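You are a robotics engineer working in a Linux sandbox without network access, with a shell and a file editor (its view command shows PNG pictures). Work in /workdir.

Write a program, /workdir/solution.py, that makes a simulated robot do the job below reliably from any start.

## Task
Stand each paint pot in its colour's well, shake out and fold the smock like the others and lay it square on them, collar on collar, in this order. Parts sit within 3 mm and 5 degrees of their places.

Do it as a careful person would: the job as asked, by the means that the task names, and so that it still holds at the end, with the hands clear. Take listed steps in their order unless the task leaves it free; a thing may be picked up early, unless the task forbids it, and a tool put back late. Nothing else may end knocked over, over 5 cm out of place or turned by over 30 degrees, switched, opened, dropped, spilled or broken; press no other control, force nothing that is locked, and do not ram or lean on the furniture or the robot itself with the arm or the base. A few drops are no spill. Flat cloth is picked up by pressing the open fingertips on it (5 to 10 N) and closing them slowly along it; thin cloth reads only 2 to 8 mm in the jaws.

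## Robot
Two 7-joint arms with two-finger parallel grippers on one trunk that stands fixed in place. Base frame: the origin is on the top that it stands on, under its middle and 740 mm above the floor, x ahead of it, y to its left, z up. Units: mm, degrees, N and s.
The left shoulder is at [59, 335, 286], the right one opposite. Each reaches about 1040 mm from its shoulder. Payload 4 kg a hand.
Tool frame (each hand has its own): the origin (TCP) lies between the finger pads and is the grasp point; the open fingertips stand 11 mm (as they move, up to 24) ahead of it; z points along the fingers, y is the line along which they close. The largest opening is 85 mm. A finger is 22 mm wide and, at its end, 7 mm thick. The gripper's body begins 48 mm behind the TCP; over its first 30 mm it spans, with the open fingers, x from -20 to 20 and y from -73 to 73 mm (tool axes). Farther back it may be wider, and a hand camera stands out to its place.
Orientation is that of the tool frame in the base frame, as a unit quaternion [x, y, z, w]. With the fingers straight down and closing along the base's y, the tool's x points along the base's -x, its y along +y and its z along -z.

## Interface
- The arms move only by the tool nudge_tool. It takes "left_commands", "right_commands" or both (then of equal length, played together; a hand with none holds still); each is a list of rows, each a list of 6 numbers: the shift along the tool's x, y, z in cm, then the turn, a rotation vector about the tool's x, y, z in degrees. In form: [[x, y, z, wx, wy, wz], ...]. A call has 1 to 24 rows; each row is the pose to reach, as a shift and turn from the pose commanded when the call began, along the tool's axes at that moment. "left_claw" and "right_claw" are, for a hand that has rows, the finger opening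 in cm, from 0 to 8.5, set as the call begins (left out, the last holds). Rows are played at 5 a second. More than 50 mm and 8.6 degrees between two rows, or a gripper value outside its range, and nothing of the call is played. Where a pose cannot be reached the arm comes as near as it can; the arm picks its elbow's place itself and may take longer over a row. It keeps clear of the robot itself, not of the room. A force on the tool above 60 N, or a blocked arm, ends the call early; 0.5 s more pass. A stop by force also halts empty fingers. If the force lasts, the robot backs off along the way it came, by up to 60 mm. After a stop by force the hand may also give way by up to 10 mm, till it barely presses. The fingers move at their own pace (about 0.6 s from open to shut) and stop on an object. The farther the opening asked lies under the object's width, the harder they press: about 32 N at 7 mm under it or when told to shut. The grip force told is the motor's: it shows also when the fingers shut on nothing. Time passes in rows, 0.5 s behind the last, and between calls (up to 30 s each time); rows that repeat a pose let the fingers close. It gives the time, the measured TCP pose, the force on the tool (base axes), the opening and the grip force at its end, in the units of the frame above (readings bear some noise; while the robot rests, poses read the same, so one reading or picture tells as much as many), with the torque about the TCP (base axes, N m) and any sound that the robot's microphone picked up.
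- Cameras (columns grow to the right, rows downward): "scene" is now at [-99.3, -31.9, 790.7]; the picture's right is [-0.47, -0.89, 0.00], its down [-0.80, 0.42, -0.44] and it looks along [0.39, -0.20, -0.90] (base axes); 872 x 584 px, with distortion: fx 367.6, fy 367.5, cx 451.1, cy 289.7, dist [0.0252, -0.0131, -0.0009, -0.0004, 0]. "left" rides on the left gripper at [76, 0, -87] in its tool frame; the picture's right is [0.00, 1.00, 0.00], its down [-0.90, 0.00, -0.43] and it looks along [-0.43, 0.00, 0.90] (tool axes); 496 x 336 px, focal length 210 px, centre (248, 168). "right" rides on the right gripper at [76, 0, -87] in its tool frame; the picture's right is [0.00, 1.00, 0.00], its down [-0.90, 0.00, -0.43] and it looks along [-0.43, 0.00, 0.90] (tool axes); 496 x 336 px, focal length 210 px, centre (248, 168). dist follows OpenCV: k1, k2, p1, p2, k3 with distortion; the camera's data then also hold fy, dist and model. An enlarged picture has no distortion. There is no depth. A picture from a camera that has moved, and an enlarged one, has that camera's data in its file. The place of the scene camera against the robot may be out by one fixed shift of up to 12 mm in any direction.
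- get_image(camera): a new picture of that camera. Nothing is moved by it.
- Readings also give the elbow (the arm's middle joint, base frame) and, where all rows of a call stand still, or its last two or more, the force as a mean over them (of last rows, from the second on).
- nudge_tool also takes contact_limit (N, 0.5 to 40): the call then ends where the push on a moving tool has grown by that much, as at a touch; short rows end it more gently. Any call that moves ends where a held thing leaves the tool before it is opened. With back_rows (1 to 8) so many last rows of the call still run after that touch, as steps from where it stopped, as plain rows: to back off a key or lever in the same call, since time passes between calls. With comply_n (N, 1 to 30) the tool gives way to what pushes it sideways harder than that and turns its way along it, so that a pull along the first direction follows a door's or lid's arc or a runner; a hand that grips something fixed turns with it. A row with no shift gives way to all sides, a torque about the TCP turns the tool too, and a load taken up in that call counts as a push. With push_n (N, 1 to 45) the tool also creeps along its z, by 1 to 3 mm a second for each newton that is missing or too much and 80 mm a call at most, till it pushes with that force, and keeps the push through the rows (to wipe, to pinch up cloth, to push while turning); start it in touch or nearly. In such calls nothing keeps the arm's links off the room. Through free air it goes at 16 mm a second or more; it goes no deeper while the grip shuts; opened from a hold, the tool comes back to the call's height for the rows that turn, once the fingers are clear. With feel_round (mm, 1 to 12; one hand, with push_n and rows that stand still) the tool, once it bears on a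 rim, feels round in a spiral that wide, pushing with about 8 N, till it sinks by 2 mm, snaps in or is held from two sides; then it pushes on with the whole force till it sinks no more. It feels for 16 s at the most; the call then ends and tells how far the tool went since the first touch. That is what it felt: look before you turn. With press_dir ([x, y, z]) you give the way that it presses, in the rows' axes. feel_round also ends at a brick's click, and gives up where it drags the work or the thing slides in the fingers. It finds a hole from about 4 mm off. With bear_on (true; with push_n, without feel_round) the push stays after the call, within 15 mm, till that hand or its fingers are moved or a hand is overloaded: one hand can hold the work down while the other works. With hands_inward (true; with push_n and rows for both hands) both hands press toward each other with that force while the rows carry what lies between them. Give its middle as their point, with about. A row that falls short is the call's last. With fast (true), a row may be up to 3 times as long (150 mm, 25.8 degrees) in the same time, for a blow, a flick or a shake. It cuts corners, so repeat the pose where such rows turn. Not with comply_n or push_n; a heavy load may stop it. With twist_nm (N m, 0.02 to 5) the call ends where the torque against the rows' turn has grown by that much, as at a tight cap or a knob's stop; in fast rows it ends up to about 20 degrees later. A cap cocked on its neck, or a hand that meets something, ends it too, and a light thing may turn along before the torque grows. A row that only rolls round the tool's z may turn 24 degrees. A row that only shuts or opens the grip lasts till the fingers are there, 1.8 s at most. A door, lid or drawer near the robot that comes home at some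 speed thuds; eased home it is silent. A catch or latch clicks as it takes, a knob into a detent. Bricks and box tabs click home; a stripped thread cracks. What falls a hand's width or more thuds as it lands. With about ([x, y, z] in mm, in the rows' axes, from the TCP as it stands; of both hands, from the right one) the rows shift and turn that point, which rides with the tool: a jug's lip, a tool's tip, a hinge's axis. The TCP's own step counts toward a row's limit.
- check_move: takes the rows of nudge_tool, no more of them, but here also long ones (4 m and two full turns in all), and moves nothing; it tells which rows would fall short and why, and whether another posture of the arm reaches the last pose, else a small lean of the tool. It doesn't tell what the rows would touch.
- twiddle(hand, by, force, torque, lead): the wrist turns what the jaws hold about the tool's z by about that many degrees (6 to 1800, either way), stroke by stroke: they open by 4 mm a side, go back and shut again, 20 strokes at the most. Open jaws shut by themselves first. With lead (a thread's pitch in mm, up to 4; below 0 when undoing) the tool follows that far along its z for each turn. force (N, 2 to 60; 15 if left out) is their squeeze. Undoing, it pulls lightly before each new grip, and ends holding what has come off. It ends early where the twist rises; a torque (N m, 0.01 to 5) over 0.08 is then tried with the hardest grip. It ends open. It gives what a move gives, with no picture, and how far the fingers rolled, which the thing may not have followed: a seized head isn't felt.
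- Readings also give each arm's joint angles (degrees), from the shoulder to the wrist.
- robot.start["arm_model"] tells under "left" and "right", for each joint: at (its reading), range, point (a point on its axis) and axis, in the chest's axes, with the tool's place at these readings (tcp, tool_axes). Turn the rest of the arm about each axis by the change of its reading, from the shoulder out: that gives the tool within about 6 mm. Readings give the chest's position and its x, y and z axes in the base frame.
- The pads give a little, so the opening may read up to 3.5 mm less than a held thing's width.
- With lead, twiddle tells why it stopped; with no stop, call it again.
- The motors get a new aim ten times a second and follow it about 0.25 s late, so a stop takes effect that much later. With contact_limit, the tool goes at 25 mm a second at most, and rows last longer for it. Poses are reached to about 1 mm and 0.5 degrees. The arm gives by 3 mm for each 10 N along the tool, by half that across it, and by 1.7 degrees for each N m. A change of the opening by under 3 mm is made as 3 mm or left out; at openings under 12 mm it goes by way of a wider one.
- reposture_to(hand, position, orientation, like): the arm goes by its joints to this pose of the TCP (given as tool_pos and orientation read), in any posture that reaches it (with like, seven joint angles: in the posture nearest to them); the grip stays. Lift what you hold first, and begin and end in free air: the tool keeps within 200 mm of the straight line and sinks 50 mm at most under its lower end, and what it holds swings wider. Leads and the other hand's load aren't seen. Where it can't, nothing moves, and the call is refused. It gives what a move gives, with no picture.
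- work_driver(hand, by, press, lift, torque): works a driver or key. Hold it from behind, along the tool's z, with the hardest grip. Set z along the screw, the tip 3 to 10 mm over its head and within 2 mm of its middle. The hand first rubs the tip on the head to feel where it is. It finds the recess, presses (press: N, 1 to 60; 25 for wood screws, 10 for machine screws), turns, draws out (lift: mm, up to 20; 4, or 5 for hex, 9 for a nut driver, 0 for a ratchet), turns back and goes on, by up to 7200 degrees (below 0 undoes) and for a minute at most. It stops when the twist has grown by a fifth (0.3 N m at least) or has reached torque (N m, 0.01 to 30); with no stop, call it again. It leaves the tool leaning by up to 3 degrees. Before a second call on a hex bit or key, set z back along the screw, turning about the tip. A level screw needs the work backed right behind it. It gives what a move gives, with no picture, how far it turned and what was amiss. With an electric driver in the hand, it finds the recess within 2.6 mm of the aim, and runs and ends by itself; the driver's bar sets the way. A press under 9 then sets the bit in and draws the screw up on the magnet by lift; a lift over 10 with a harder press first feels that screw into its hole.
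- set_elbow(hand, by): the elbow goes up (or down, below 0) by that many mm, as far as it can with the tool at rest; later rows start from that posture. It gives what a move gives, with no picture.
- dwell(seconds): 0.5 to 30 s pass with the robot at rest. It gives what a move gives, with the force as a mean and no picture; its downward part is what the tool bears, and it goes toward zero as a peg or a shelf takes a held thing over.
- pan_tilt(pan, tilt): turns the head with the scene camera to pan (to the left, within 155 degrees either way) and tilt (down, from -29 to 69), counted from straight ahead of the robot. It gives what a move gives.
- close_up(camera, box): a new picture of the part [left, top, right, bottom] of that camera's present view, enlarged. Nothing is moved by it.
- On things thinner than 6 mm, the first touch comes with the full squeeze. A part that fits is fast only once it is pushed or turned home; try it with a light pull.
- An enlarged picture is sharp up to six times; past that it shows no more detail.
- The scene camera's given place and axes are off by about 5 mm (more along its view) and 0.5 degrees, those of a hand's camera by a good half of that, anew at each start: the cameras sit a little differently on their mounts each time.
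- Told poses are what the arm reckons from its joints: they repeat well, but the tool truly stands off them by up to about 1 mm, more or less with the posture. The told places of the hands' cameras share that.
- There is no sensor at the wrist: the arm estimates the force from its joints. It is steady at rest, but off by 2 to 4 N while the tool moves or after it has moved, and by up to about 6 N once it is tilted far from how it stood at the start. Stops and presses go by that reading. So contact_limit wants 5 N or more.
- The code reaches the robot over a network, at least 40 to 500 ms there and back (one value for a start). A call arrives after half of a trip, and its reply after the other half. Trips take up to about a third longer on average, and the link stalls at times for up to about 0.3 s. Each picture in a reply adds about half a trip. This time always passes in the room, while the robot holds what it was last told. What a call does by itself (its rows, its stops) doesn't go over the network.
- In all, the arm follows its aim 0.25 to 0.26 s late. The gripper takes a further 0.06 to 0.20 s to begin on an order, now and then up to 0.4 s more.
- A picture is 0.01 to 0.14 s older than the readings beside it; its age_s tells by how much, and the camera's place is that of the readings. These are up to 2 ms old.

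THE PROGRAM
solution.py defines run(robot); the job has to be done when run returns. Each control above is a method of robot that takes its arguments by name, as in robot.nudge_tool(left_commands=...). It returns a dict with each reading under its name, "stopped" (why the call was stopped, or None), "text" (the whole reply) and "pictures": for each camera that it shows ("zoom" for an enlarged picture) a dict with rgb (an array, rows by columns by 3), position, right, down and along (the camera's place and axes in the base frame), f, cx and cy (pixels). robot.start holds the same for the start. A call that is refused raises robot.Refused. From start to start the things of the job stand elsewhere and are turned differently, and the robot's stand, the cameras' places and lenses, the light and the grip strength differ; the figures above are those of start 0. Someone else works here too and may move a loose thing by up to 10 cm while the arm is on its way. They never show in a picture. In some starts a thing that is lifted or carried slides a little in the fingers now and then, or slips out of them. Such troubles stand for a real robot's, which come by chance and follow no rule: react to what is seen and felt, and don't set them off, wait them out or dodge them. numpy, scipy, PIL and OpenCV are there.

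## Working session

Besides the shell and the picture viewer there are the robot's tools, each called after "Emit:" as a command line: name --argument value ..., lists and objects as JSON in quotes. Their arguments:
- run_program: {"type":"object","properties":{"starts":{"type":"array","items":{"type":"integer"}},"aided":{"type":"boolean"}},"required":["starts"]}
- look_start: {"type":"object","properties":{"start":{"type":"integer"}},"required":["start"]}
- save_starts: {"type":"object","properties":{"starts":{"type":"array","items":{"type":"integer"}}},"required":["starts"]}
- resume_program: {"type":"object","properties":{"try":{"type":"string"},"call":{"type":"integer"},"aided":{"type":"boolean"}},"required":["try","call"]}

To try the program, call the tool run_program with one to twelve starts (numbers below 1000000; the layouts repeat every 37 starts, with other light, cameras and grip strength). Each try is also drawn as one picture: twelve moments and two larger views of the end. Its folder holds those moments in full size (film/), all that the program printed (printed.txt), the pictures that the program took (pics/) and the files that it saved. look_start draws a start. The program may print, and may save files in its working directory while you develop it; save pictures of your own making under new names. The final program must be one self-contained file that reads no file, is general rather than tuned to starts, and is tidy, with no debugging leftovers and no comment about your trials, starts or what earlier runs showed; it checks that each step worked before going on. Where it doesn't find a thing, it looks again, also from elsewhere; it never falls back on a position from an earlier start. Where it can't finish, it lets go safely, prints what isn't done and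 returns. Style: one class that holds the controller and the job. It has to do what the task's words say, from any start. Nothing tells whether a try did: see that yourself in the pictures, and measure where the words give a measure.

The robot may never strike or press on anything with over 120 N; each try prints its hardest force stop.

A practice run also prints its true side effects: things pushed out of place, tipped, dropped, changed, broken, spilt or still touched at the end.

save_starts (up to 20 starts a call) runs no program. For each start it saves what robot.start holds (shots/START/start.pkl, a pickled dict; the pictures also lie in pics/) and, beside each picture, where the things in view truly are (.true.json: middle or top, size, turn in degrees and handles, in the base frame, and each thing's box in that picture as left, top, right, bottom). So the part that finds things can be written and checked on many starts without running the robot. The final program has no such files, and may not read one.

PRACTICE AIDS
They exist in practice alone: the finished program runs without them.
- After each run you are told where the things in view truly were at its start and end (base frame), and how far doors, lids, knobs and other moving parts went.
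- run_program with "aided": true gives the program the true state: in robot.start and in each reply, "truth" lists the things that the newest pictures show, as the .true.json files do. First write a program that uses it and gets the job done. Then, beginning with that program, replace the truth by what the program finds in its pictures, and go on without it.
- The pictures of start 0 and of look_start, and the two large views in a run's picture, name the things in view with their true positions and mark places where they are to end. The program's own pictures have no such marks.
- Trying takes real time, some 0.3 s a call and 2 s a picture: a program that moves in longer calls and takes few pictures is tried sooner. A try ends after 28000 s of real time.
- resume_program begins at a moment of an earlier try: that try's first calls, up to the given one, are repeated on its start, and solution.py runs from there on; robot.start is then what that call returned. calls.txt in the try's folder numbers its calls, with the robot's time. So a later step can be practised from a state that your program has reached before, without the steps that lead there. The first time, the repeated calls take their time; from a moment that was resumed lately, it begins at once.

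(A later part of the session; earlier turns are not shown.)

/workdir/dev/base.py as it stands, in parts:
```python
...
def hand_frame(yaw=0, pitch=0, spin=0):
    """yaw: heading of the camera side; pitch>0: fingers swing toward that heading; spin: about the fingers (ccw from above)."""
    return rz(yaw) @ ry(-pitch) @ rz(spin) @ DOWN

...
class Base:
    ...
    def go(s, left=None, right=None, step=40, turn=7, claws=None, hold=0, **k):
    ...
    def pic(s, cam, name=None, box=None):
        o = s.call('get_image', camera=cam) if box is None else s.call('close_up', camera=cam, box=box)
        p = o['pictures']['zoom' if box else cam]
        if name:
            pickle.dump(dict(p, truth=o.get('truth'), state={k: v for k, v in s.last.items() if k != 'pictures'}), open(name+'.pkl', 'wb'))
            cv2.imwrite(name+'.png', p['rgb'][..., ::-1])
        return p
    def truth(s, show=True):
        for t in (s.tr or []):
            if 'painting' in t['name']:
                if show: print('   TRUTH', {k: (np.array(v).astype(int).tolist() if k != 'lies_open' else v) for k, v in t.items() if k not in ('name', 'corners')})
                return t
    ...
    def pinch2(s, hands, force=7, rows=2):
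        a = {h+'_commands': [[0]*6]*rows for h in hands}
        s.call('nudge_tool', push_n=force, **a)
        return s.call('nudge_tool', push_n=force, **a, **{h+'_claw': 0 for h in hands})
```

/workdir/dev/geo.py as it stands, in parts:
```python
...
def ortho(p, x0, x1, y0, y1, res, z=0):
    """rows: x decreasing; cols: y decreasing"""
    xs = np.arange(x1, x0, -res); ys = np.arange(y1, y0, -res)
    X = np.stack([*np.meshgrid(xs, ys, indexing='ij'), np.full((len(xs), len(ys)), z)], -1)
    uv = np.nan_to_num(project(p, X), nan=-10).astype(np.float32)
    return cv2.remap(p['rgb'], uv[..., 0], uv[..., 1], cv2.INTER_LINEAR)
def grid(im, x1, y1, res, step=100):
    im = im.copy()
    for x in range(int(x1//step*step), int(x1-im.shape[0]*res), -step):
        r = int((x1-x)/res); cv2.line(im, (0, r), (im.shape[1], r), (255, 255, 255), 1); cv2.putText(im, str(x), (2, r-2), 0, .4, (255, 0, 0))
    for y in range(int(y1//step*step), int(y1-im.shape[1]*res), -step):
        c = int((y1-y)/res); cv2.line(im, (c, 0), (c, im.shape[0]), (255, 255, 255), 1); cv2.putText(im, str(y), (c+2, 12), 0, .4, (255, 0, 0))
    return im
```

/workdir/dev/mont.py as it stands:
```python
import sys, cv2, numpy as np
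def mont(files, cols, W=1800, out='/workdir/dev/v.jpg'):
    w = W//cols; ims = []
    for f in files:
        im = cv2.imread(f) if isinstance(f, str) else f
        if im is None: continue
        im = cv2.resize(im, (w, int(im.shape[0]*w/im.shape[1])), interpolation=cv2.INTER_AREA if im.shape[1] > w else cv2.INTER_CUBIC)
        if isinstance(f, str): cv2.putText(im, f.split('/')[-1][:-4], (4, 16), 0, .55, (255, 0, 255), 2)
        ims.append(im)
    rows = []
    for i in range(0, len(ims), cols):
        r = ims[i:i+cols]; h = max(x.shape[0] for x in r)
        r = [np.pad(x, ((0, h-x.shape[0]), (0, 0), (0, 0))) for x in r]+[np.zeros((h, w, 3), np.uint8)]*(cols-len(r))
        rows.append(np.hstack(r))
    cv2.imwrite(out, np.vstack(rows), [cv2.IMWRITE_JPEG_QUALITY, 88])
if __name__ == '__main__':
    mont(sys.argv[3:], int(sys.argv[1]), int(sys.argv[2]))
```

```bash
cd /workdir; cat dev/e10.py; ls shots/0 shots/0/pics; cat shots/0/pics/*scene*.true.json | head -c 5000
```

```text
def run(robot):
    b = Base(robot)
    def w(x, z): return ([x, -200, z], -90, [x, -487, z], -90)
    b.two([w(170, 480)], step=25, hold=4)
    b.pic('scene', 's1'); b.truth()
    b.two([w(200, 440), w(260, 400), w(330, 340), w(520, 110), w(565, 50), w(575, 32)], step=30)
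    b.go(left=(None, None), right=(None, None), claws={'left': 30, 'right': 30})
    b.two([([565, -200, 150], -90, [565, -500, 150], -90), ([400, 0, 350], -45, [330, -340, 450], -10)], claws={'left': 85, 'right': 85})
    b.pic('scene', 's3', [250, 130, 650, 400]); b.truth()
    b.go(right=([330, -340, 450], hand_frame(0, 10)))
    b.pic('right', 'r1'); b.pic('right', 'r2', [90, 0, 406, 214])
shots/0:
pics
start.pkl

shots/0/pics:
000_left.json
000_left.png
000_left.true.json
000_right.json
000_right.png
000_right.true.json
000_scene.json
000_scene.png
000_scene.true.json
{"time_s": 0.0, "things": [{"name": "paint pot", "centre": [324.0, 339.0, 23.0], "size": [38.0, 38.0, 45.0], "yaw": -69.0, "tilt": 0, "foot_top_z": [0.0, 45.0], "box": [187, 346, 218, 368]}, {"name": "paint pot", "centre": [376.0, 106.0, 32.0], "size": [38.0, 38.0, 45.0], "yaw": -87.0, "tilt": 0, "foot_top_z": [9.0, 54.0], "box": [290, 278, 314, 300]}, {"name": "paint pot", "centre": [315.0, 97.0, 32.0], "size": [38.0, 38.0, 45.0], "yaw": 100.0, "tilt": 0, "foot_top_z": [9.0, 54.0], "box": [303, 298, 326, 321]}, {"name": "paint pot", "centre": [397.0, 306.0, 19.0], "size": [38.0, 38.0, 45.0], "yaw": 169.0, "tilt": 88, "foot_top_z": [-7.0, 45.0], "box": [197, 311, 227, 333]}, {"name": "paint pot", "centre": [324.0, 198.0, 32.0], "size": [38.0, 38.0, 45.0], "yaw": -162.0, "tilt": 0, "foot_top_z": [9.0, 54.0], "box": [255, 314, 281, 337]}, {"name": "yellow painting smock", "centre": [-31.0, -627.0, 32.0], "corners": [[59.0, -537.0, 9.0], [-30.0, -519.0, 2.0], [-94.0, -731.0, 4.0], [-38.0, -740.0, 3.0]], "top_z": 111.0, "own_corners": [[4.0, -698.0, 1.0], [-32.0, -635.0, 1.0], [41.0, -543.0, 1.0], [-80.0, -708.0, 1.0]], "lies_open": 0.21, "neck": [-43.0, -541.0, 5.0], "box": [612, 267, 722, 337]}, {"name":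 "pots board", "centre": [270.0, 165.0, 5.0], "size": [200.0, 300.0, 9.0], "yaw": 90.0, "tilt": 0, "foot_top_z": [0.0, 9.0], "box": [232, 272, 364, 432]}, {"name": "beech pot holder", "centre": [188.0, 165.0, 18.0], "size": [176.0, 120.0, 18.0], "yaw": 90.0, "tilt": 0, "foot_top_z": [9.0, 27.0], "box": [253, 332, 356, 425]}]}
```

View /workdir/start0/pics/000_scene.png

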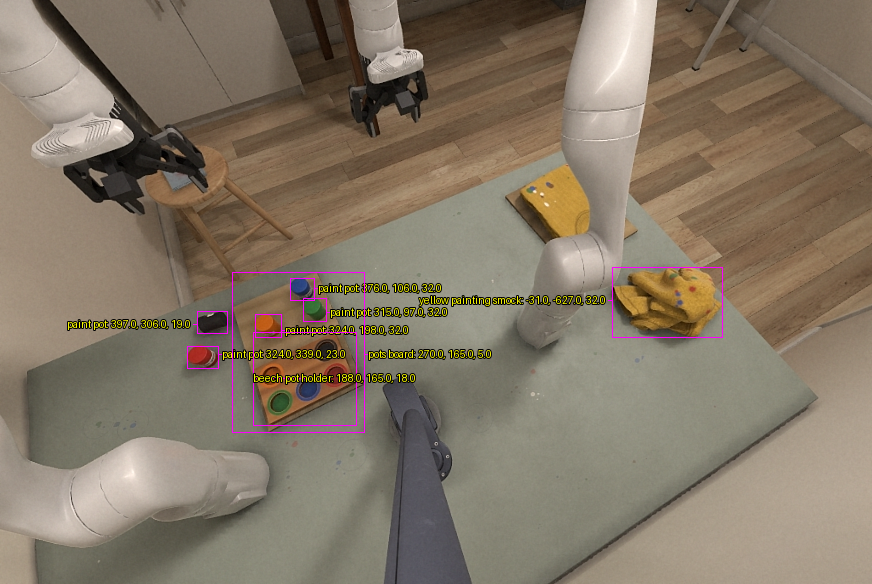

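```bash
cd /workdir; ls runs/014_start1 runs/014_start1/film; cat runs/014_start1/printed.txt | tail -30; cat runs/014_start1/calls.txt | tail -5
```

```text
runs/014_start1:
calls.txt
film
film.png
pics
printed.txt
r1.pkl
r1.png
r2.pkl
r2.png
s1.pkl
s1.png
s3.pkl
s3.png
solution.py

runs/014_start1/film:
00_68s.png
01_75s.png
02_75s.png
03_82s.png
04_88s.png
05_88s.png
06_88s.png
07_88s.png
08_94s.png
09_99s.png
10_99s.png
11_101s.png
[1] nudge_tool real=10.1 t=88.0 
      L [170.0, -199.6, 479.3] w=2.1 F=[1.4, -0.2, -1.4] q=[82, 24, 12, 46, -9, 97, 16] el=[89, 159, 669]
      R [170.7, -487.3, 479.6] w=2.3 F=[-0.4, 1.7, 0.1] q=[-25, -16, 18, 87, 5, 108, -46] el=[-49, -286, 690]
[2] get_image real=2.3
   TRUTH {'centre': [175, -349, 250], 'top_z': 466, 'own_corners': [[184, -185, 457], [179, -506, 447], [214, -530, 141], [218, -183, 119]], 'lies_open': 0.13, 'neck': [172, -351, 56]}
[3] nudge_tool real=20.9 t=93.6 
      L [576.8, -200.5, 33.5] w=2.1 F=[0.9, 1.9, 0.4] q=[42, 68, 6, 44, -20, 59, 58] el=[351, 71, 446]
      R [575.0, -487.3, 31.5] w=2.3 F=[-0.9, 1.0, 0.2] q=[-14, 49, 6, 86, -6, 45, -68] el=[366, -411, 563]
[4] nudge_tool real=4.1 t=94.9 
      L [576.5, -200.2, 33.0] w=29.9 F=[0.7, 1.3, 0.3] q=[42, 68, 6, 44, -20, 59, 58] el=[350, 71, 446]
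      R [574.9, -487.4, 31.6] w=29.6 F=[-0.8, 0.7, -0.1] q=[-14, 49, 6, 87, -6, 45, -68] el=[366, -411, 564]
[5] nudge_tool real=4.9 t=98.8 
      L [399.8, 0.0, 349.9] w=85.3 F=[1.2, 0.7, 0.2] q=[59, 23, 24, 71, -9, 88, 9] el=[151, 192, 673]
      R [330.8, -339.2, 451.4] w=85.3 F=[0.7, 1.2, 0.3] q=[-11, -5, -7, 85, -1, 100, -7] el=[23, -328, 705]
[6] close_up real=1.6
   TRUTH {'centre': [387, -347, 5], 'top_z': 31, 'own_corners': [[576, -186, 2], [591, -494, -22], [311, -526, 6], [306, -181, 1]], 'lies_open': 0.88, 'neck': [190, -348, 2]}
[7] nudge_tool real=0.6 t=100.4 
      R [330.8, -340.0, 449.6] w=85.3 F=[-1.0, 1.3, 0.0] q=[-10, -12, -5, 92, -2, 91, 5] el=[-30, -319, 697]
[8] get_image real=0.5
[9] close_up real=0.5
39 98.8 s nudge_tool
40 99.0 s close_up
41 100.4 s nudge_tool
42 100.6 s get_image
43 100.9 s close_up
```

```bash
cd /workdir; python dev/mont.py 2 1600 runs/014_start1/s1.png runs/014_start1/s3.png runs/014_start1/r1.png runs/014_start1/film/11_101s.png
```

```text
(no output)
```

View /workdir/dev/v.jpg

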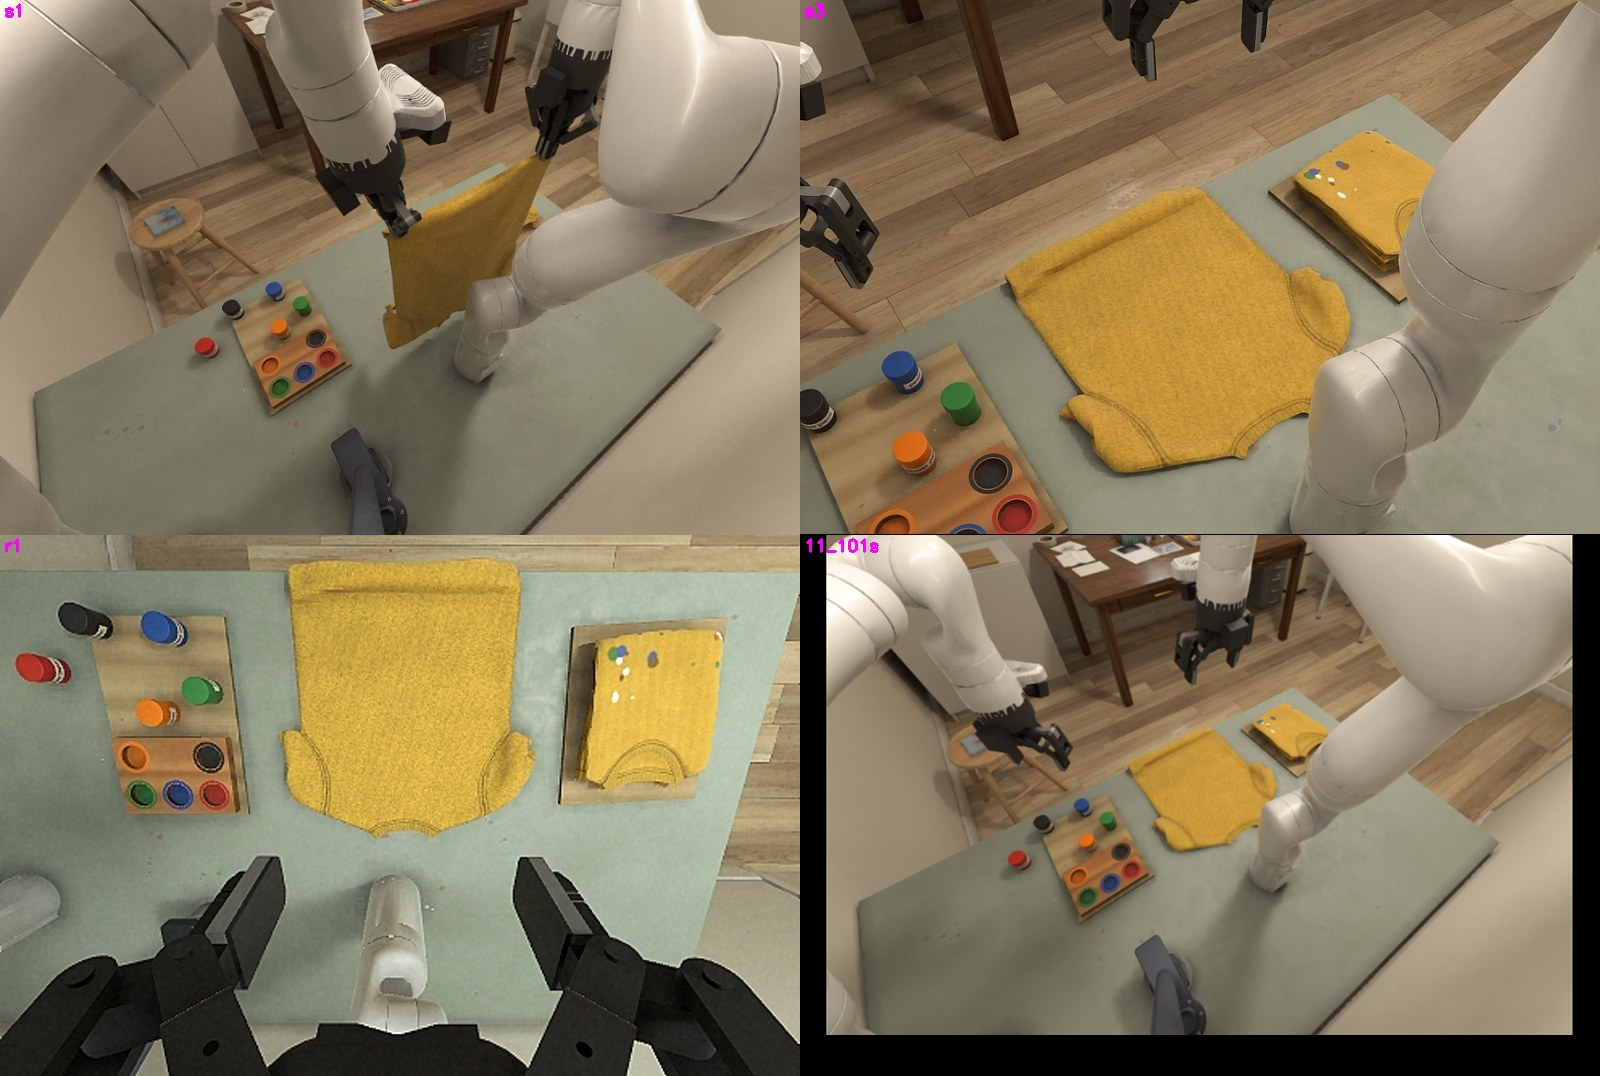

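```bash
cd /workdir; cat > dev/t.py <<'E'
import json,glob,pickle,numpy as np
for n in range(37):
    T={}
    for f in glob.glob(f'shots/{n}/pics/*.true.json'):
        for t in json.load(open(f))['things']:
            T.setdefault(t['name'],{})[tuple(t['centre'])]=t
    pb=list(T['pots board'].values())[0]
    s=f"{n:2d} PB {pb['centre'][:2]} yaw {pb['yaw']}"
    for k in T:
        if k in('pots board','paint pot','beech pot holder'): continue
        for t in T[k].values():
            s+=f" | {k[:14]} {[int(x) for x in t['centre']]} {t.get('yaw','')}"
    print(s)
E
python dev/t.py
```

```text
 0 PB [270.0, 165.0] yaw 90.0 | yellow paintin [-31, -627, 32] 
 1 PB [370.0, 15.0] yaw 90.0 | yellow paintin [110, -748, 32]  | folded smock [384, -702, 40] 95.0 | folded smock [371, -709, 19] 92.0 | smock board [379, -707, 5] 93.0
 2 PB [370.0, 15.0] yaw 90.0 | yellow paintin [67, -746, 32]  | folded smock [408, -708, 40] 94.0 | folded smock [396, -714, 19] 91.0 | smock board [403, -713, 5] 92.0
 3 PB [370.0, 15.0] yaw 90.0 | yellow paintin [67, -747, 32]  | folded smock [404, -736, 40] 97.0 | folded smock [392, -745, 19] 94.0 | smock board [399, -741, 5] 96.0
 4 PB [320.0, -35.0] yaw 90.0 | yellow paintin [32, -803, 32]  | folded smock [329, -824, 40] 91.0 | folded smock [319, -828, 19] 88.0 | smock board [324, -829, 5] 90.0
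 5 PB [370.0, 15.0] yaw 90.0 | yellow paintin [106, -756, 32]  | folded smock [406, -733, 40] 105.0
 6 PB [251.0, 130.0] yaw 135.0 | yellow paintin [607, -610, 32]  | folded smock [751, -326, 40] 123.0 | folded smock [742, -332, 19] 121.0 | smock board [749, -333, 5] 122.0
 7 PB [370.0, 165.0] yaw 90.0 | yellow paintin [95, -615, 32]  | folded smock [398, -591, 40] 106.0
 8 PB [270.0, -85.0] yaw 90.0 | yellow paintin [-12, -840, 32]  | folded smock [309, -815, 40] 104.0 | folded smock [299, -828, 19] 102.0 | smock board [305, -821, 5] 103.0
 9 PB [370.0, 215.0] yaw 90.0 | yellow paintin [84, -521, 32] 
10 PB [270.0, 115.0] yaw 90.0 | yellow paintin [-19, -632, 32] 
11 PB [270.0, 15.0] yaw 90.0 | yellow paintin [-2, -748, 32]  | folded smock [297, -730, 40] 90.0 | folded smock [287, -732, 19] 87.0
12 PB [370.0, 115.0] yaw 90.0 | yellow paintin [94, -647, 32]  | folded smock [394, -645, 40] 95.0 | folded smock [381, -652, 19] 92.0 | smock board [389, -650, 5] 94.0
13 PB [270.0, 65.0] yaw 90.0 | yellow paintin [-29, -670, 32]  | folded smock [306, -709, 40] 95.0 | folded smock [294, -716, 19] 92.0 | smock board [301, -714, 5] 94.0
14 PB [370.0, 15.0] yaw 90.0 | yellow paintin [104, -760, 32]  | folded smock [387, -671, 40] 87.0 | folded smock [377, -671, 19] 84.0 | smock board [381, -676, 5] 85.0
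15 PB [320.0, -35.0] yaw 90.0 | yellow paintin [41, -785, 32]  | folded smock [372, -779, 40] 93.0 | folded smock [361, -785, 19] 91.0 | smock board [368, -784, 5] 92.0
16 PB [370.0, 115.0] yaw 90.0 | yellow paintin [98, -614, 32]  | folded smock [393, -628, 40] 80.0 | folded smock [384, -625, 19] 77.0 | smock board [388, -631, 5] 79.0
17 PB [370.0, 15.0] yaw 90.0 | yellow paintin [60, -767, 32]  | folded smock [379, -759, 40] 89.0 | folded smock [369, -761, 19] 86.0 | smock board [373, -763, 5] 88.0
18 PB [370.0, -85.0] yaw 90.0 | yellow paintin [103, -833, 32]  | folded smock [394, -787, 40] 93.0 | folded smock [383, -793, 19] 91.0 | smock board [389, -792, 5] 92.0
19 PB [370.0, 15.0] yaw 90.0 | yellow paintin [64, -763, 32]  | folded smock [401, -730, 40] 107.0 | folded smock [391, -742, 19] 104.0 | smock board [397, -736, 5] 106.0
20 PB [270.0, 165.0] yaw 90.0 | yellow paintin [-49, -615, 32]  | folded smock [299, -530, 40] 88.0 | folded smock [289, -530, 19] 85.0 | smock board [294, -534, 5] 87.0
21 PB [370.0, 15.0] yaw 90.0 | yellow paintin [63, -765, 32]  | folded smock [394, -740, 40] 86.0 | folded smock [384, -739, 19] 84.0 | smock board [389, -744, 5] 85.0
22 PB [270.0, -85.0] yaw 90.0 | yellow paintin [-34, -864, 32]  | folded smock [300, -748, 40] 84.0 | folded smock [290, -745, 19] 81.0 | smock board [295, -752, 5] 83.0
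23 PB [370.0, 165.0] yaw 90.0 | yellow paintin [85, -582, 32] 
24 PB [251.0, 130.0] yaw 135.0 | yellow paintin [586, -639, 32]  | folded smock [816, -389, 40] 132.0
25 PB [370.0, 15.0] yaw 90.0 | yellow paintin [82, -769, 32]  | folded smock [382, -746, 40] 94.0 | folded smock [370, -753, 19] 91.0 | smock board [378, -751, 5] 92.0
26 PB [370.0, 15.0] yaw 90.0 | yellow paintin [66, -774, 32]  | folded smock [406, -770, 40] 88.0 | folded smock [396, -771, 19] 86.0 | smock board [401, -774, 5] 87.0
27 PB [370.0, 15.0] yaw 90.0 | yellow paintin [77, -732, 32]  | folded smock [391, -665, 40] 94.0 | folded smock [378, -672, 19] 92.0 | smock board [386, -670, 5] 93.0
28 PB [251.0, 131.0] yaw 135.0 | yellow paintin [584, -630, 32] 
29 PB [370.0, 115.0] yaw 90.0 | yellow paintin [92, -678, 32]  | folded smock [405, -655, 40] 94.0 | folded smock [393, -662, 19] 91.0
30 PB [270.0, 115.0] yaw 90.0 | yellow paintin [7, -653, 32]  | folded smock [308, -632, 40] 83.0 | folded smock [298, -629, 19] 80.0 | smock board [303, -636, 5] 81.0
31 PB [370.0, -85.0] yaw 90.0 | yellow paintin [88, -866, 32]  | folded smock [401, -807, 40] 91.0 | folded smock [391, -811, 19] 89.0 | smock board [396, -811, 5] 90.0
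32 PB [320.0, 165.0] yaw 90.0 | yellow paintin [-8, -636, 32] 
33 PB [270.0, -85.0] yaw 90.0 | yellow paintin [-14, -861, 32] 
34 PB [370.0, -85.0] yaw 90.0 | yellow paintin [91, -886, 32]  | folded smock [400, -798, 40] 76.0 | folded smock [390, -797, 19] 74.0 | smock board [393, -801, 5] 75.0
35 PB [270.0, 65.0] yaw 90.0 | yellow paintin [-57, -710, 32]  | folded smock [282, -634, 40] 90.0 | folded smock [272, -637, 19] 88.0 | smock board [277, -638, 5] 89.0
36 PB [320.0, -35.0] yaw 90.0 | yellow paintin [48, -814, 32]  | folded smock [355, -761, 40] 85.0 | folded smock [345, -759, 19] 82.0 | smock board [349, -765, 5] 84.0
```

```bash
cd /workdir; cat > dev/t.py <<'E'
import sys; sys.path.insert(0,'dev')
from geo import *
p=pickle.load(open('runs/014_start1/r1.pkl','rb'))
im=ortho(p,120,640,-900,-100,0.6,3)
cv2.imwrite('dev/v.jpg',grid(im,640,-100,0.6,50)[...,::-1])
for t in p['truth']: print(t)
E
python dev/t.py
```

```text
{'name': 'paint pot', 'centre': [446.0, 179.0, 23.0], 'size': [38.0, 38.0, 45.0], 'yaw': -34.0, 'tilt': 0, 'foot_top_z': [0.0, 45.0]}
{'name': 'paint pot', 'centre': [496.0, -13.0, 32.0], 'size': [38.0, 38.0, 45.0], 'yaw': -17.0, 'tilt': 0, 'foot_top_z': [9.0, 54.0]}
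{'name': 'paint pot', 'centre': [415.0, -53.0, 32.0], 'size': [38.0, 38.0, 45.0], 'yaw': 100.0, 'tilt': 0, 'foot_top_z': [9.0, 54.0]}
{'name': 'paint pot', 'centre': [506.0, 94.0, 32.0], 'size': [38.0, 38.0, 45.0], 'yaw': -109.0, 'tilt': 0, 'foot_top_z': [9.0, 54.0]}
{'name': 'paint pot', 'centre': [385.0, 17.0, 32.0], 'size': [38.0, 38.0, 45.0], 'yaw': -74.0, 'tilt': 0, 'foot_top_z': [9.0, 54.0]}
{'name': 'yellow painting smock', 'centre': [387.0, -347.0, 5.0], 'corners': [[589.0, -500.0, -13.0], [576.0, -184.0, 16.0], [243.0, -167.0, 8.0], [239.0, -516.0, 6.0]], 'top_z': 31.0, 'own_corners': [[576.0, -186.0, 2.0], [591.0, -494.0, -22.0], [311.0, -526.0, 6.0], [306.0, -181.0, 1.0]], 'lies_open': 0.88, 'neck': [190.0, -348.0, 2.0]}
{'name': 'pots board', 'centre': [370.0, 15.0, 5.0], 'size': [200.0, 300.0, 9.0], 'yaw': 90.0, 'tilt': 0, 'foot_top_z': [0.0, 9.0]}
{'name': 'beech pot holder', 'centre': [288.0, 15.0, 18.0], 'size': [176.0, 120.0, 18.0], 'yaw': 90.0, 'tilt': 0, 'foot_top_z': [9.0, 27.0]}
```

View /workdir/dev/v.jpg

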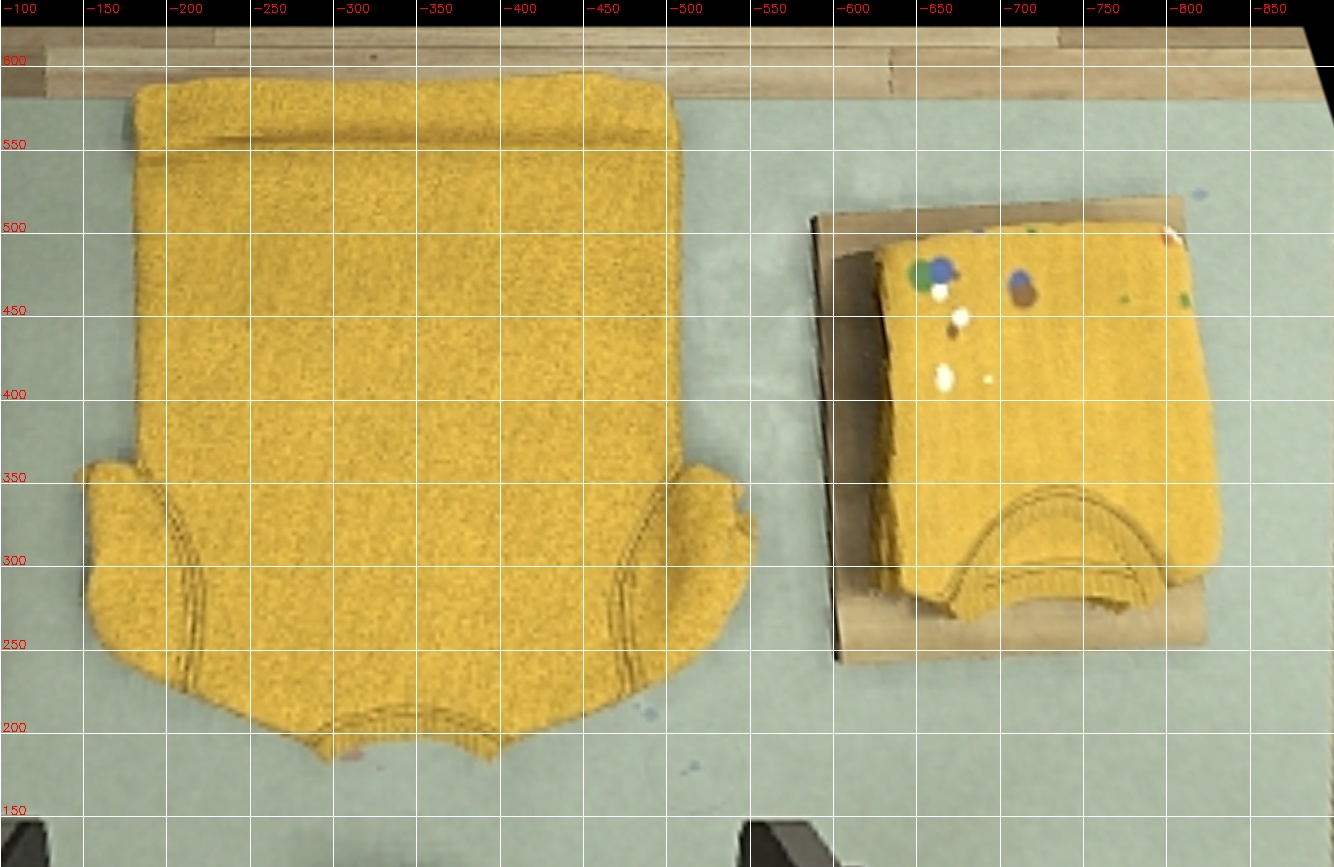

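```bash
cd /workdir; cat > dev/e11.py <<'E'
def tip(p, R): return (np.array(p, float)-24*R[:, 2], R)
def lean(R, d, a):
    "fingers swing toward horizontal direction d by a"
    d = np.r_[d, 0]/np.linalg.norm(d)
    return Rot.from_rotvec(np.cross([0, 0, -1], d)*np.radians(a)).as_matrix()@R
def fold(b, a, c, yaw, height, end=35, op=25, zend=14, name=None):
    a, c = np.array(a, float), np.array(c, float); R = hand_frame(yaw)
    b.go(right=[tip([*a, 70], R), tip([*a, 8], R)], claws={'right': op})
    b.pinch2(['right'])
    way = []
    for t in np.linspace(0, 1, 9)[1:]:
        s = (1-np.cos(np.pi*t))/2
        way.append(tip([*(a+(c-a)*s), 3+height*np.sin(np.pi*t)+(zend-3)*t], lean(R, a-c, end*t)))
    b.go(right=way, step=25)
    if name: b.pic('scene', name, [300, 150, 600, 350])
    p, Rr = way[-1]; d = np.r_[(c-a)/np.linalg.norm(c-a), 0]
    b.go(right=(None, None), claws={'right': 22})
    b.go(right=[(p+d*20+[0, 0, 20], Rr), tip([*c, 110], R)])
def look(b, name):
    b.go(right=([330, -345, 330], hand_frame(0, 15)), claws={'right': 85})
    b.pic('right', name); b.truth()
def run(robot):
    b = Base(robot)
    fold(b, [310, -172], [310, -338], 0, 65, name='a1')
    look(b, 'r1')
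    fold(b, [525, -198], [525, -312], 0, 45, name='a2')
    look(b, 'r2')
    fold(b, [310, -520], [310, -350], 0, 65)
    fold(b, [525, -492], [525, -378], 0, 45)
    look(b, 'r3')
E
cat dev/base.py dev/e11.py > solution.py
```

```text
(no output)
```

Emit:
resume_program --try "014_start1" --call 41 --aided true

```text
start 1: the program ran to its end; ended at 164 s after 32 calls; force stops 0; side effects: none; picture: runs/015_start1/film.png
truly, at the start (base frame, mm): paint pot middle [446.0, 179.0, 23.0], turned -34.0 degrees; paint pot middle [496.0, -13.0, 32.0], turned -17.0 degrees; paint pot middle [415.0, -53.0, 32.0], turned 100.0 degrees; paint pot middle [506.0, 94.0, 32.0], turned -109.0 degrees; paint pot middle [385.0, 17.0, 32.0], turned -74.0 degrees; yellow painting smock middle [110.0, -748.0, 32.0], its own corners (two of the hem, then the upper outer ends) [[105.0, -827.0, 1.0], [105.0, -754.0, 1.0], [214.0, -711.0, 1.0], [27.0, -793.0, 1.0]], the middle of its top edge [142.0, -668.0, 5.0], 21% lying open; folded smock middle [384.0, -702.0, 40.0], turned 95.0 degrees; pots board middle [370.0, 15.0, 5.0], turned 90.0 degrees; folded smock middle [371.0, -709.0, 19.0], turned 92.0 degrees; beech pot holder middle [288.0, 15.0, 18.0], turned 90.0 degrees; smock board middle [379.0, -707.0, 5.0], turned 93.0 degrees
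truly, at the end (base frame, mm): paint pot middle [446.0, 179.0, 23.0], turned -34.0 degrees; paint pot middle [496.0, -13.0, 32.0], turned -17.0 degrees; paint pot middle [415.0, -53.0, 32.0], turned 100.0 degrees; paint pot middle [506.0, 94.0, 32.0], turned -109.0 degrees; paint pot middle [385.0, 17.0, 32.0], turned -74.0 degrees; yellow painting smock middle [384.0, -347.0, 10.0], its own corners (two of the hem, then the upper outer ends) [[556.0, -326.0, 23.0], [563.0, -374.0, 34.0], [303.0, -385.0, 9.0], [284.0, -299.0, 21.0]], the middle of its top edge [191.0, -350.0, 2.0], 44% lying open; pots board middle [370.0, 15.0, 5.0], turned 90.0 degrees; beech pot holder middle [288.0, 15.0, 18.0], turned 90.0 degrees
3.4] w=22.1 F=[-0.4, 2.0, 0.5] q=[-27, 42, -48, 96, 36, 59, -33] el=[304, -464, 601]
[17] nudge_tool real=1.8 t=132.3 
      R [329.4, -345.0, 330.1] w=84.8 F=[-1.1, 1.2, -0.3] q=[-63, -23, -35, 117, -22, 69, 35] el=[-20, -185, 673]
[18] get_image real=0.6
   TRUTH {'centre': [384, -374, 8], 'top_z': 41, 'own_corners': [[555, -326, 24], [591, -492, -24], [311, -526, 6], [289, -302, 20]], 'lies_open': 0.66, 'neck': [190, -346, 2]}
[19] nudge_tool real=3.8 t=135.5 
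      R [307.7, -519.4, 32.0] w=24.7 F=[0.3, 0.8, 0.7] q=[-52, 34, -20, 131, 33, 20, 4] el=[199, -519, 636]
[20] nudge_tool real=4.7 t=136.6 
      R [308.0, -519.5, 27.9] w=24.7 F=[-0.5, 0.6, 2.4] q=[-52, 35, -19, 131, 34, 19, 3] el=[203, -519, 633]
[21] nudge_tool real=26.9 t=142.6 
      R [308.1, -517.9, 27.3] w=7.3 F=[-0.6, 3.5, 7.1] q=[-52, 35, -19, 131, 34, 19, 4] el=[203, -520, 633]
[22] nudge_tool real=17.7 t=146.5 
      R [311.1, -338.2, 30.9] w=3.6 F=[-0.9, 0.6, 2.5] q=[33, 42, -1, 134, 52, 38, -86] el=[300, -180, 597]
[23] nudge_tool real=6.2 t=147.6 
      R [311.0, -338.4, 31.9] w=22.1 F=[-1.1, 0.2, 2.6] q=[33, 42, -1, 134, 52, 38, -86] el=[300, -181, 598]
[24] nudge_tool real=8.9 t=150.0 
      R [310.1, -349.3, 133.0] w=21.6 F=[0.1, 1.2, -0.8] q=[-38, 14, -39, 134, 15, 36, -12] el=[131, -394, 696]
[25] nudge_tool real=2.6 t=152.5 
      R [525.3, -493.2, 31.6] w=24.7 F=[-0.6, 1.7, 1.1] q=[-36, 48, -26, 96, 28, 43, -4] el=[310, -516, 569]
[26] nudge_tool real=4.1 t=153.6 
      R [524.5, -492.8, 26.9] w=24.7 F=[-1.4, 1.2, 1.5] q=[-35, 48, -26, 96, 28, 42, -4] el=[312, -516, 567]
[27] nudge_tool real=8.0 t=155.5 
      R [525.2, -492.6, 26.1] w=2.1 F=[-3.0, 2.1, 6.5] q=[-35, 48, -25, 96, 28, 42, -4] el=[312, -516, 567]
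[28] nudge_tool real=10.8 t=157.8 
      R [525.2, -364.2, 30.2] w=2.1 F=[-0.4, 2.0, 0.6] q=[14, 51, -4, 98, 47, 54, -53] el=[377, -255, 552]
[29] nudge_tool real=4.5 t=158.9 
      R [525.1, -364.8, 30.7] w=21.6 F=[-0.4, 1.3, 1.8] q=[14, 51, -4, 98, 47, 55, -53] el=[377, -254, 552]
[30] nudge_tool real=6.8 t=161.0 
      R [524.3, -377.5, 134.1] w=22.1 F=[-0.8, 1.0, -0.5] q=[-23, 35, -26, 96, 18, 53, -10] el=[278, -429, 632]
[31] nudge_tool real=1.2 t=163.1 
      R [330.0, -344.8, 329.8] w=85.3 F=[0.3, 1.1, -0.8] q=[-42, -18, -24, 117, -13, 66, 22] el=[-44, -245, 685]
[32] get_image real=0.6
   TRUTH {'centre': [384, -347, 10], 'top_z': 41, 'own_corners': [[556, -326, 23], [563, -374, 34], [303, -385, 9], [284, -299, 21]], 'lies_open': 0.44, 'neck': [191, -350, 2]}
```

```bash
cd /workdir; R=$(ls -d runs/* | tail -1); python dev/mont.py 3 1800 $R/a1.png $R/r1.png $R/a2.png $R/r2.png $R/r3.png
```

```text
(no output)
```

View /workdir/dev/v.jpg

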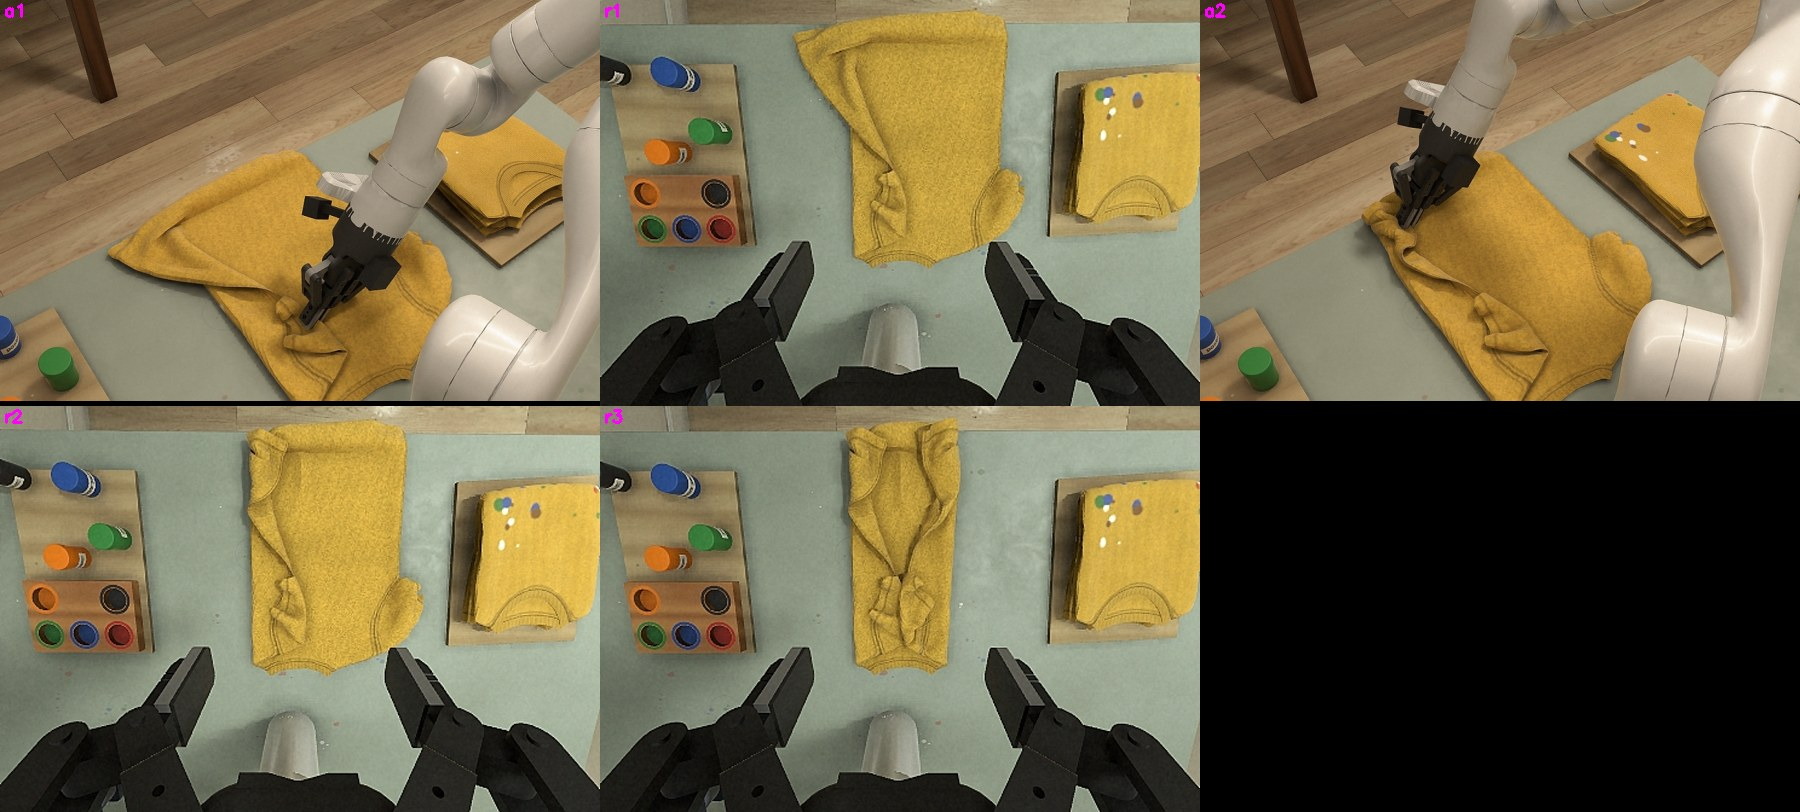

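```bash
cd /workdir; cat > dev/o.py <<'E'
import sys; sys.path.insert(0,'/workdir/dev')
from geo import *
from mont import mont
x0,x1,y0,y1,z=map(float,sys.argv[1:6])
ims=[]
for f in sys.argv[6:]:
    p=pickle.load(open(f,'rb'))
    ims.append(np.ascontiguousarray(grid(ortho(p,x0,x1,y0,y1,0.7,z),x1,y1,0.7,50)[...,::-1]))
n=min(len(ims),3)
mont(ims,n,min(1800,ims[0].shape[1]*n))
E
python dev/o.py 150 620 -560 -130 10 runs/015_start1/r1.pkl runs/015_start1/r2.pkl runs/015_start1/r3.pkl; tail -3 runs/015_start1/calls.txt
```

```text
71 161.0 s nudge_tool
72 163.1 s nudge_tool
73 163.3 s get_image
```

View /workdir/dev/v.jpg

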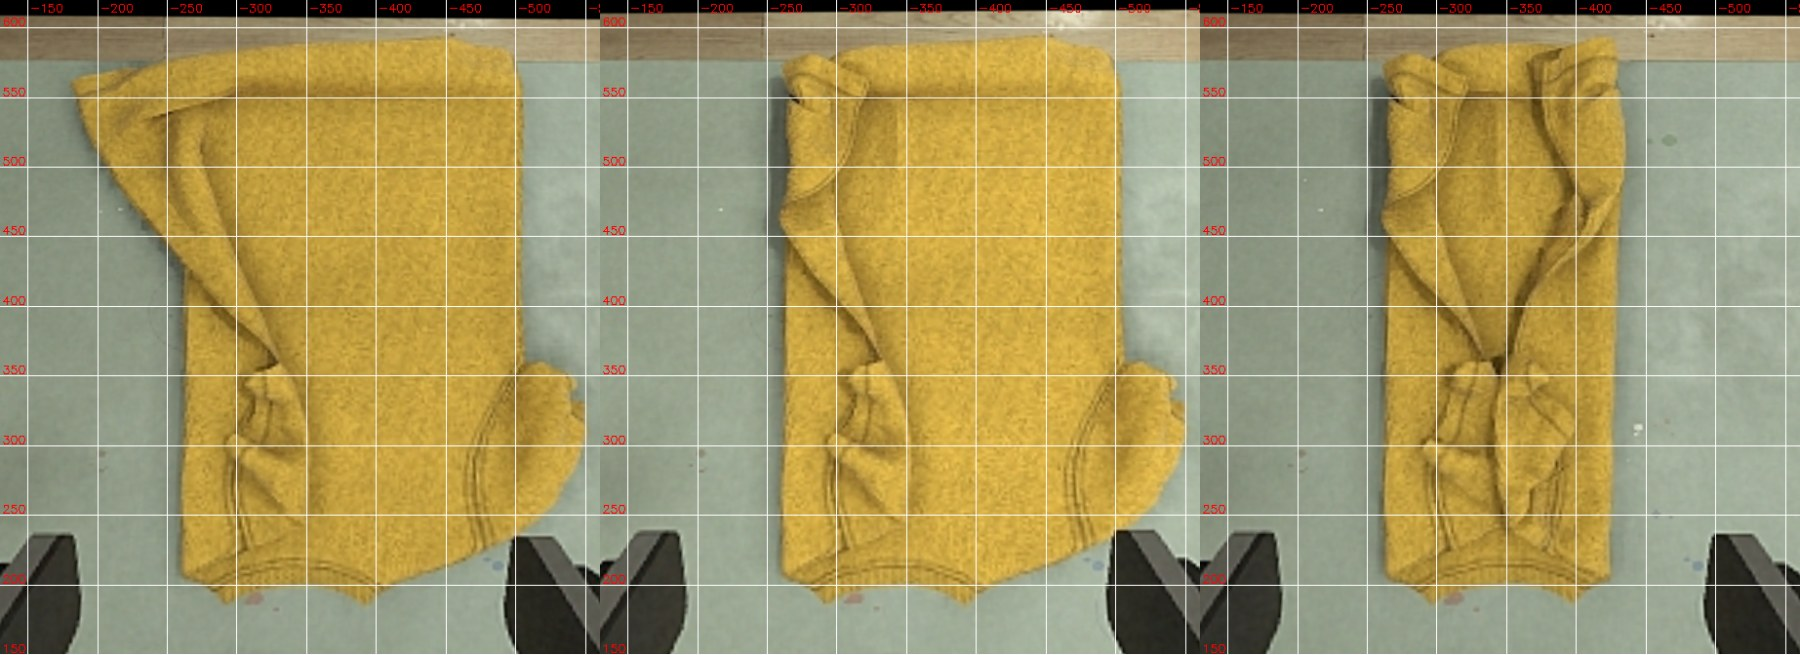

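```bash
cd /workdir; python - <<'E'
s=open('dev/e11.py').read()
s=s[:s.index('def run')]
open('dev/lib.py','w').write(s)
E
cat > dev/e12.py <<'E'
def run(robot):
    b = Base(robot)
    fold(b, [560, -345], [235, -345], -90, 110, end=25, zend=28, name='a1')
    look(b, 'r1')
E
cat dev/base.py dev/lib.py dev/e12.py > solution.py
```

```text
(no output)
```

Emit:
resume_program --try "015_start1" --call 72 --aided true

```text
start 1: the program ran to its end; ended at 181 s after 9 calls; force stops 0; side effects: none; picture: runs/016_start1/film.png
truly, at the start (base frame, mm): paint pot middle [446.0, 179.0, 23.0], turned -34.0 degrees; paint pot middle [496.0, -13.0, 32.0], turned -17.0 degrees; paint pot middle [415.0, -53.0, 32.0], turned 100.0 degrees; paint pot middle [506.0, 94.0, 32.0], turned -109.0 degrees; paint pot middle [385.0, 17.0, 32.0], turned -74.0 degrees; yellow painting smock middle [110.0, -748.0, 32.0], its own corners (two of the hem, then the upper outer ends) [[105.0, -827.0, 1.0], [105.0, -754.0, 1.0], [214.0, -711.0, 1.0], [27.0, -793.0, 1.0]], the middle of its top edge [142.0, -668.0, 5.0], 21% lying open; folded smock middle [384.0, -702.0, 40.0], turned 95.0 degrees; pots board middle [370.0, 15.0, 5.0], turned 90.0 degrees; folded smock middle [371.0, -709.0, 19.0], turned 92.0 degrees; beech pot holder middle [288.0, 15.0, 18.0], turned 90.0 degrees; smock board middle [379.0, -707.0, 5.0], turned 93.0 degrees
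truly, at the end (base frame, mm): paint pot middle [446.0, 179.0, 23.0], turned -34.0 degrees; paint pot middle [496.0, -13.0, 32.0], turned -17.0 degrees; paint pot middle [415.0, -53.0, 32.0], turned 100.0 degrees; paint pot middle [506.0, 94.0, 32.0], turned -109.0 degrees; paint pot middle [385.0, 17.0, 32.0], turned -74.0 degrees; yellow painting smock middle [335.0, -342.0, 17.0], its own corners (two of the hem, then the upper outer ends) [[298.0, -319.0, 22.0], [442.0, -364.0, 6.0], [308.0, -386.0, 9.0], [285.0, -296.0, 16.0]], the middle of its top edge [193.0, -350.0, 2.0], 28% lying open; pots board middle [370.0, 15.0, 5.0], turned 90.0 degrees; beech pot holder middle [288.0, 15.0, 18.0], turned 90.0 degrees
[1] nudge_tool real=5.3 t=167.3 
      R [559.2, -344.6, 30.7] w=24.7 F=[-1.1, 0.9, -0.8] q=[-11, 47, -15, 94, 17, 42, -102] el=[358, -395, 575]
[2] nudge_tool real=5.6 t=168.4 
      R [560.1, -344.8, 27.1] w=24.7 F=[-1.5, 1.6, 5.7] q=[-11, 47, -15, 94, 17, 41, -102] el=[360, -394, 574]
[3] nudge_tool real=7.1 t=169.9 
      R [561.2, -344.6, 27.5] w=3.6 F=[-0.3, 1.9, 6.9] q=[-11, 47, -15, 95, 17, 40, -102] el=[360, -394, 574]
[4] nudge_tool real=16.3 t=173.6 
      R [324.2, -344.6, 139.9] w=3.1 F=[0.5, 1.0, -0.4] q=[-30, 4, -25, 145, 0, 17, -86] el=[77, -347, 706]
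[5] close_up real=2.5
[6] nudge_tool real=5.5 t=175.1 
      R [324.6, -344.5, 139.8] w=22.4 F=[0.4, 1.0, -0.2] q=[-30, 4, -25, 145, 0, 17, -86] el=[78, -347, 706]
[7] nudge_tool real=3.7 t=176.5 
      R [324.4, -344.5, 139.7] w=22.4 F=[0.2, 1.1, -0.3] q=[-49, 5, -46, 145, 9, 17, -95] el=[78, -361, 705]
[8] nudge_tool real=2.6 t=180.1 
      R [328.4, -344.7, 329.8] w=85.3 F=[0.3, 0.8, -0.5] q=[-36, -18, -21, 117, -11, 65, 19] el=[-50, -257, 686]
[9] get_image real=0.7
   TRUTH {'centre': [335, -342, 17], 'top_z': 65, 'own_corners': [[298, -319, 22], [442, -364, 6], [308, -386, 9], [285, -296, 16]], 'lies_open': 0.28, 'neck': [193, -350, 2]}
```

```bash
cd /workdir; R=$(ls -d runs/* | tail -1); python dev/o.py 150 620 -560 -130 20 $R/r1.pkl; cp dev/v.jpg dev/v1.jpg; python dev/mont.py 2 1500 $R/a1.png dev/v1.jpg; tail -3 $R/calls.txt
```

```text
79 176.5 s nudge_tool
80 180.1 s nudge_tool
81 180.3 s get_image
```

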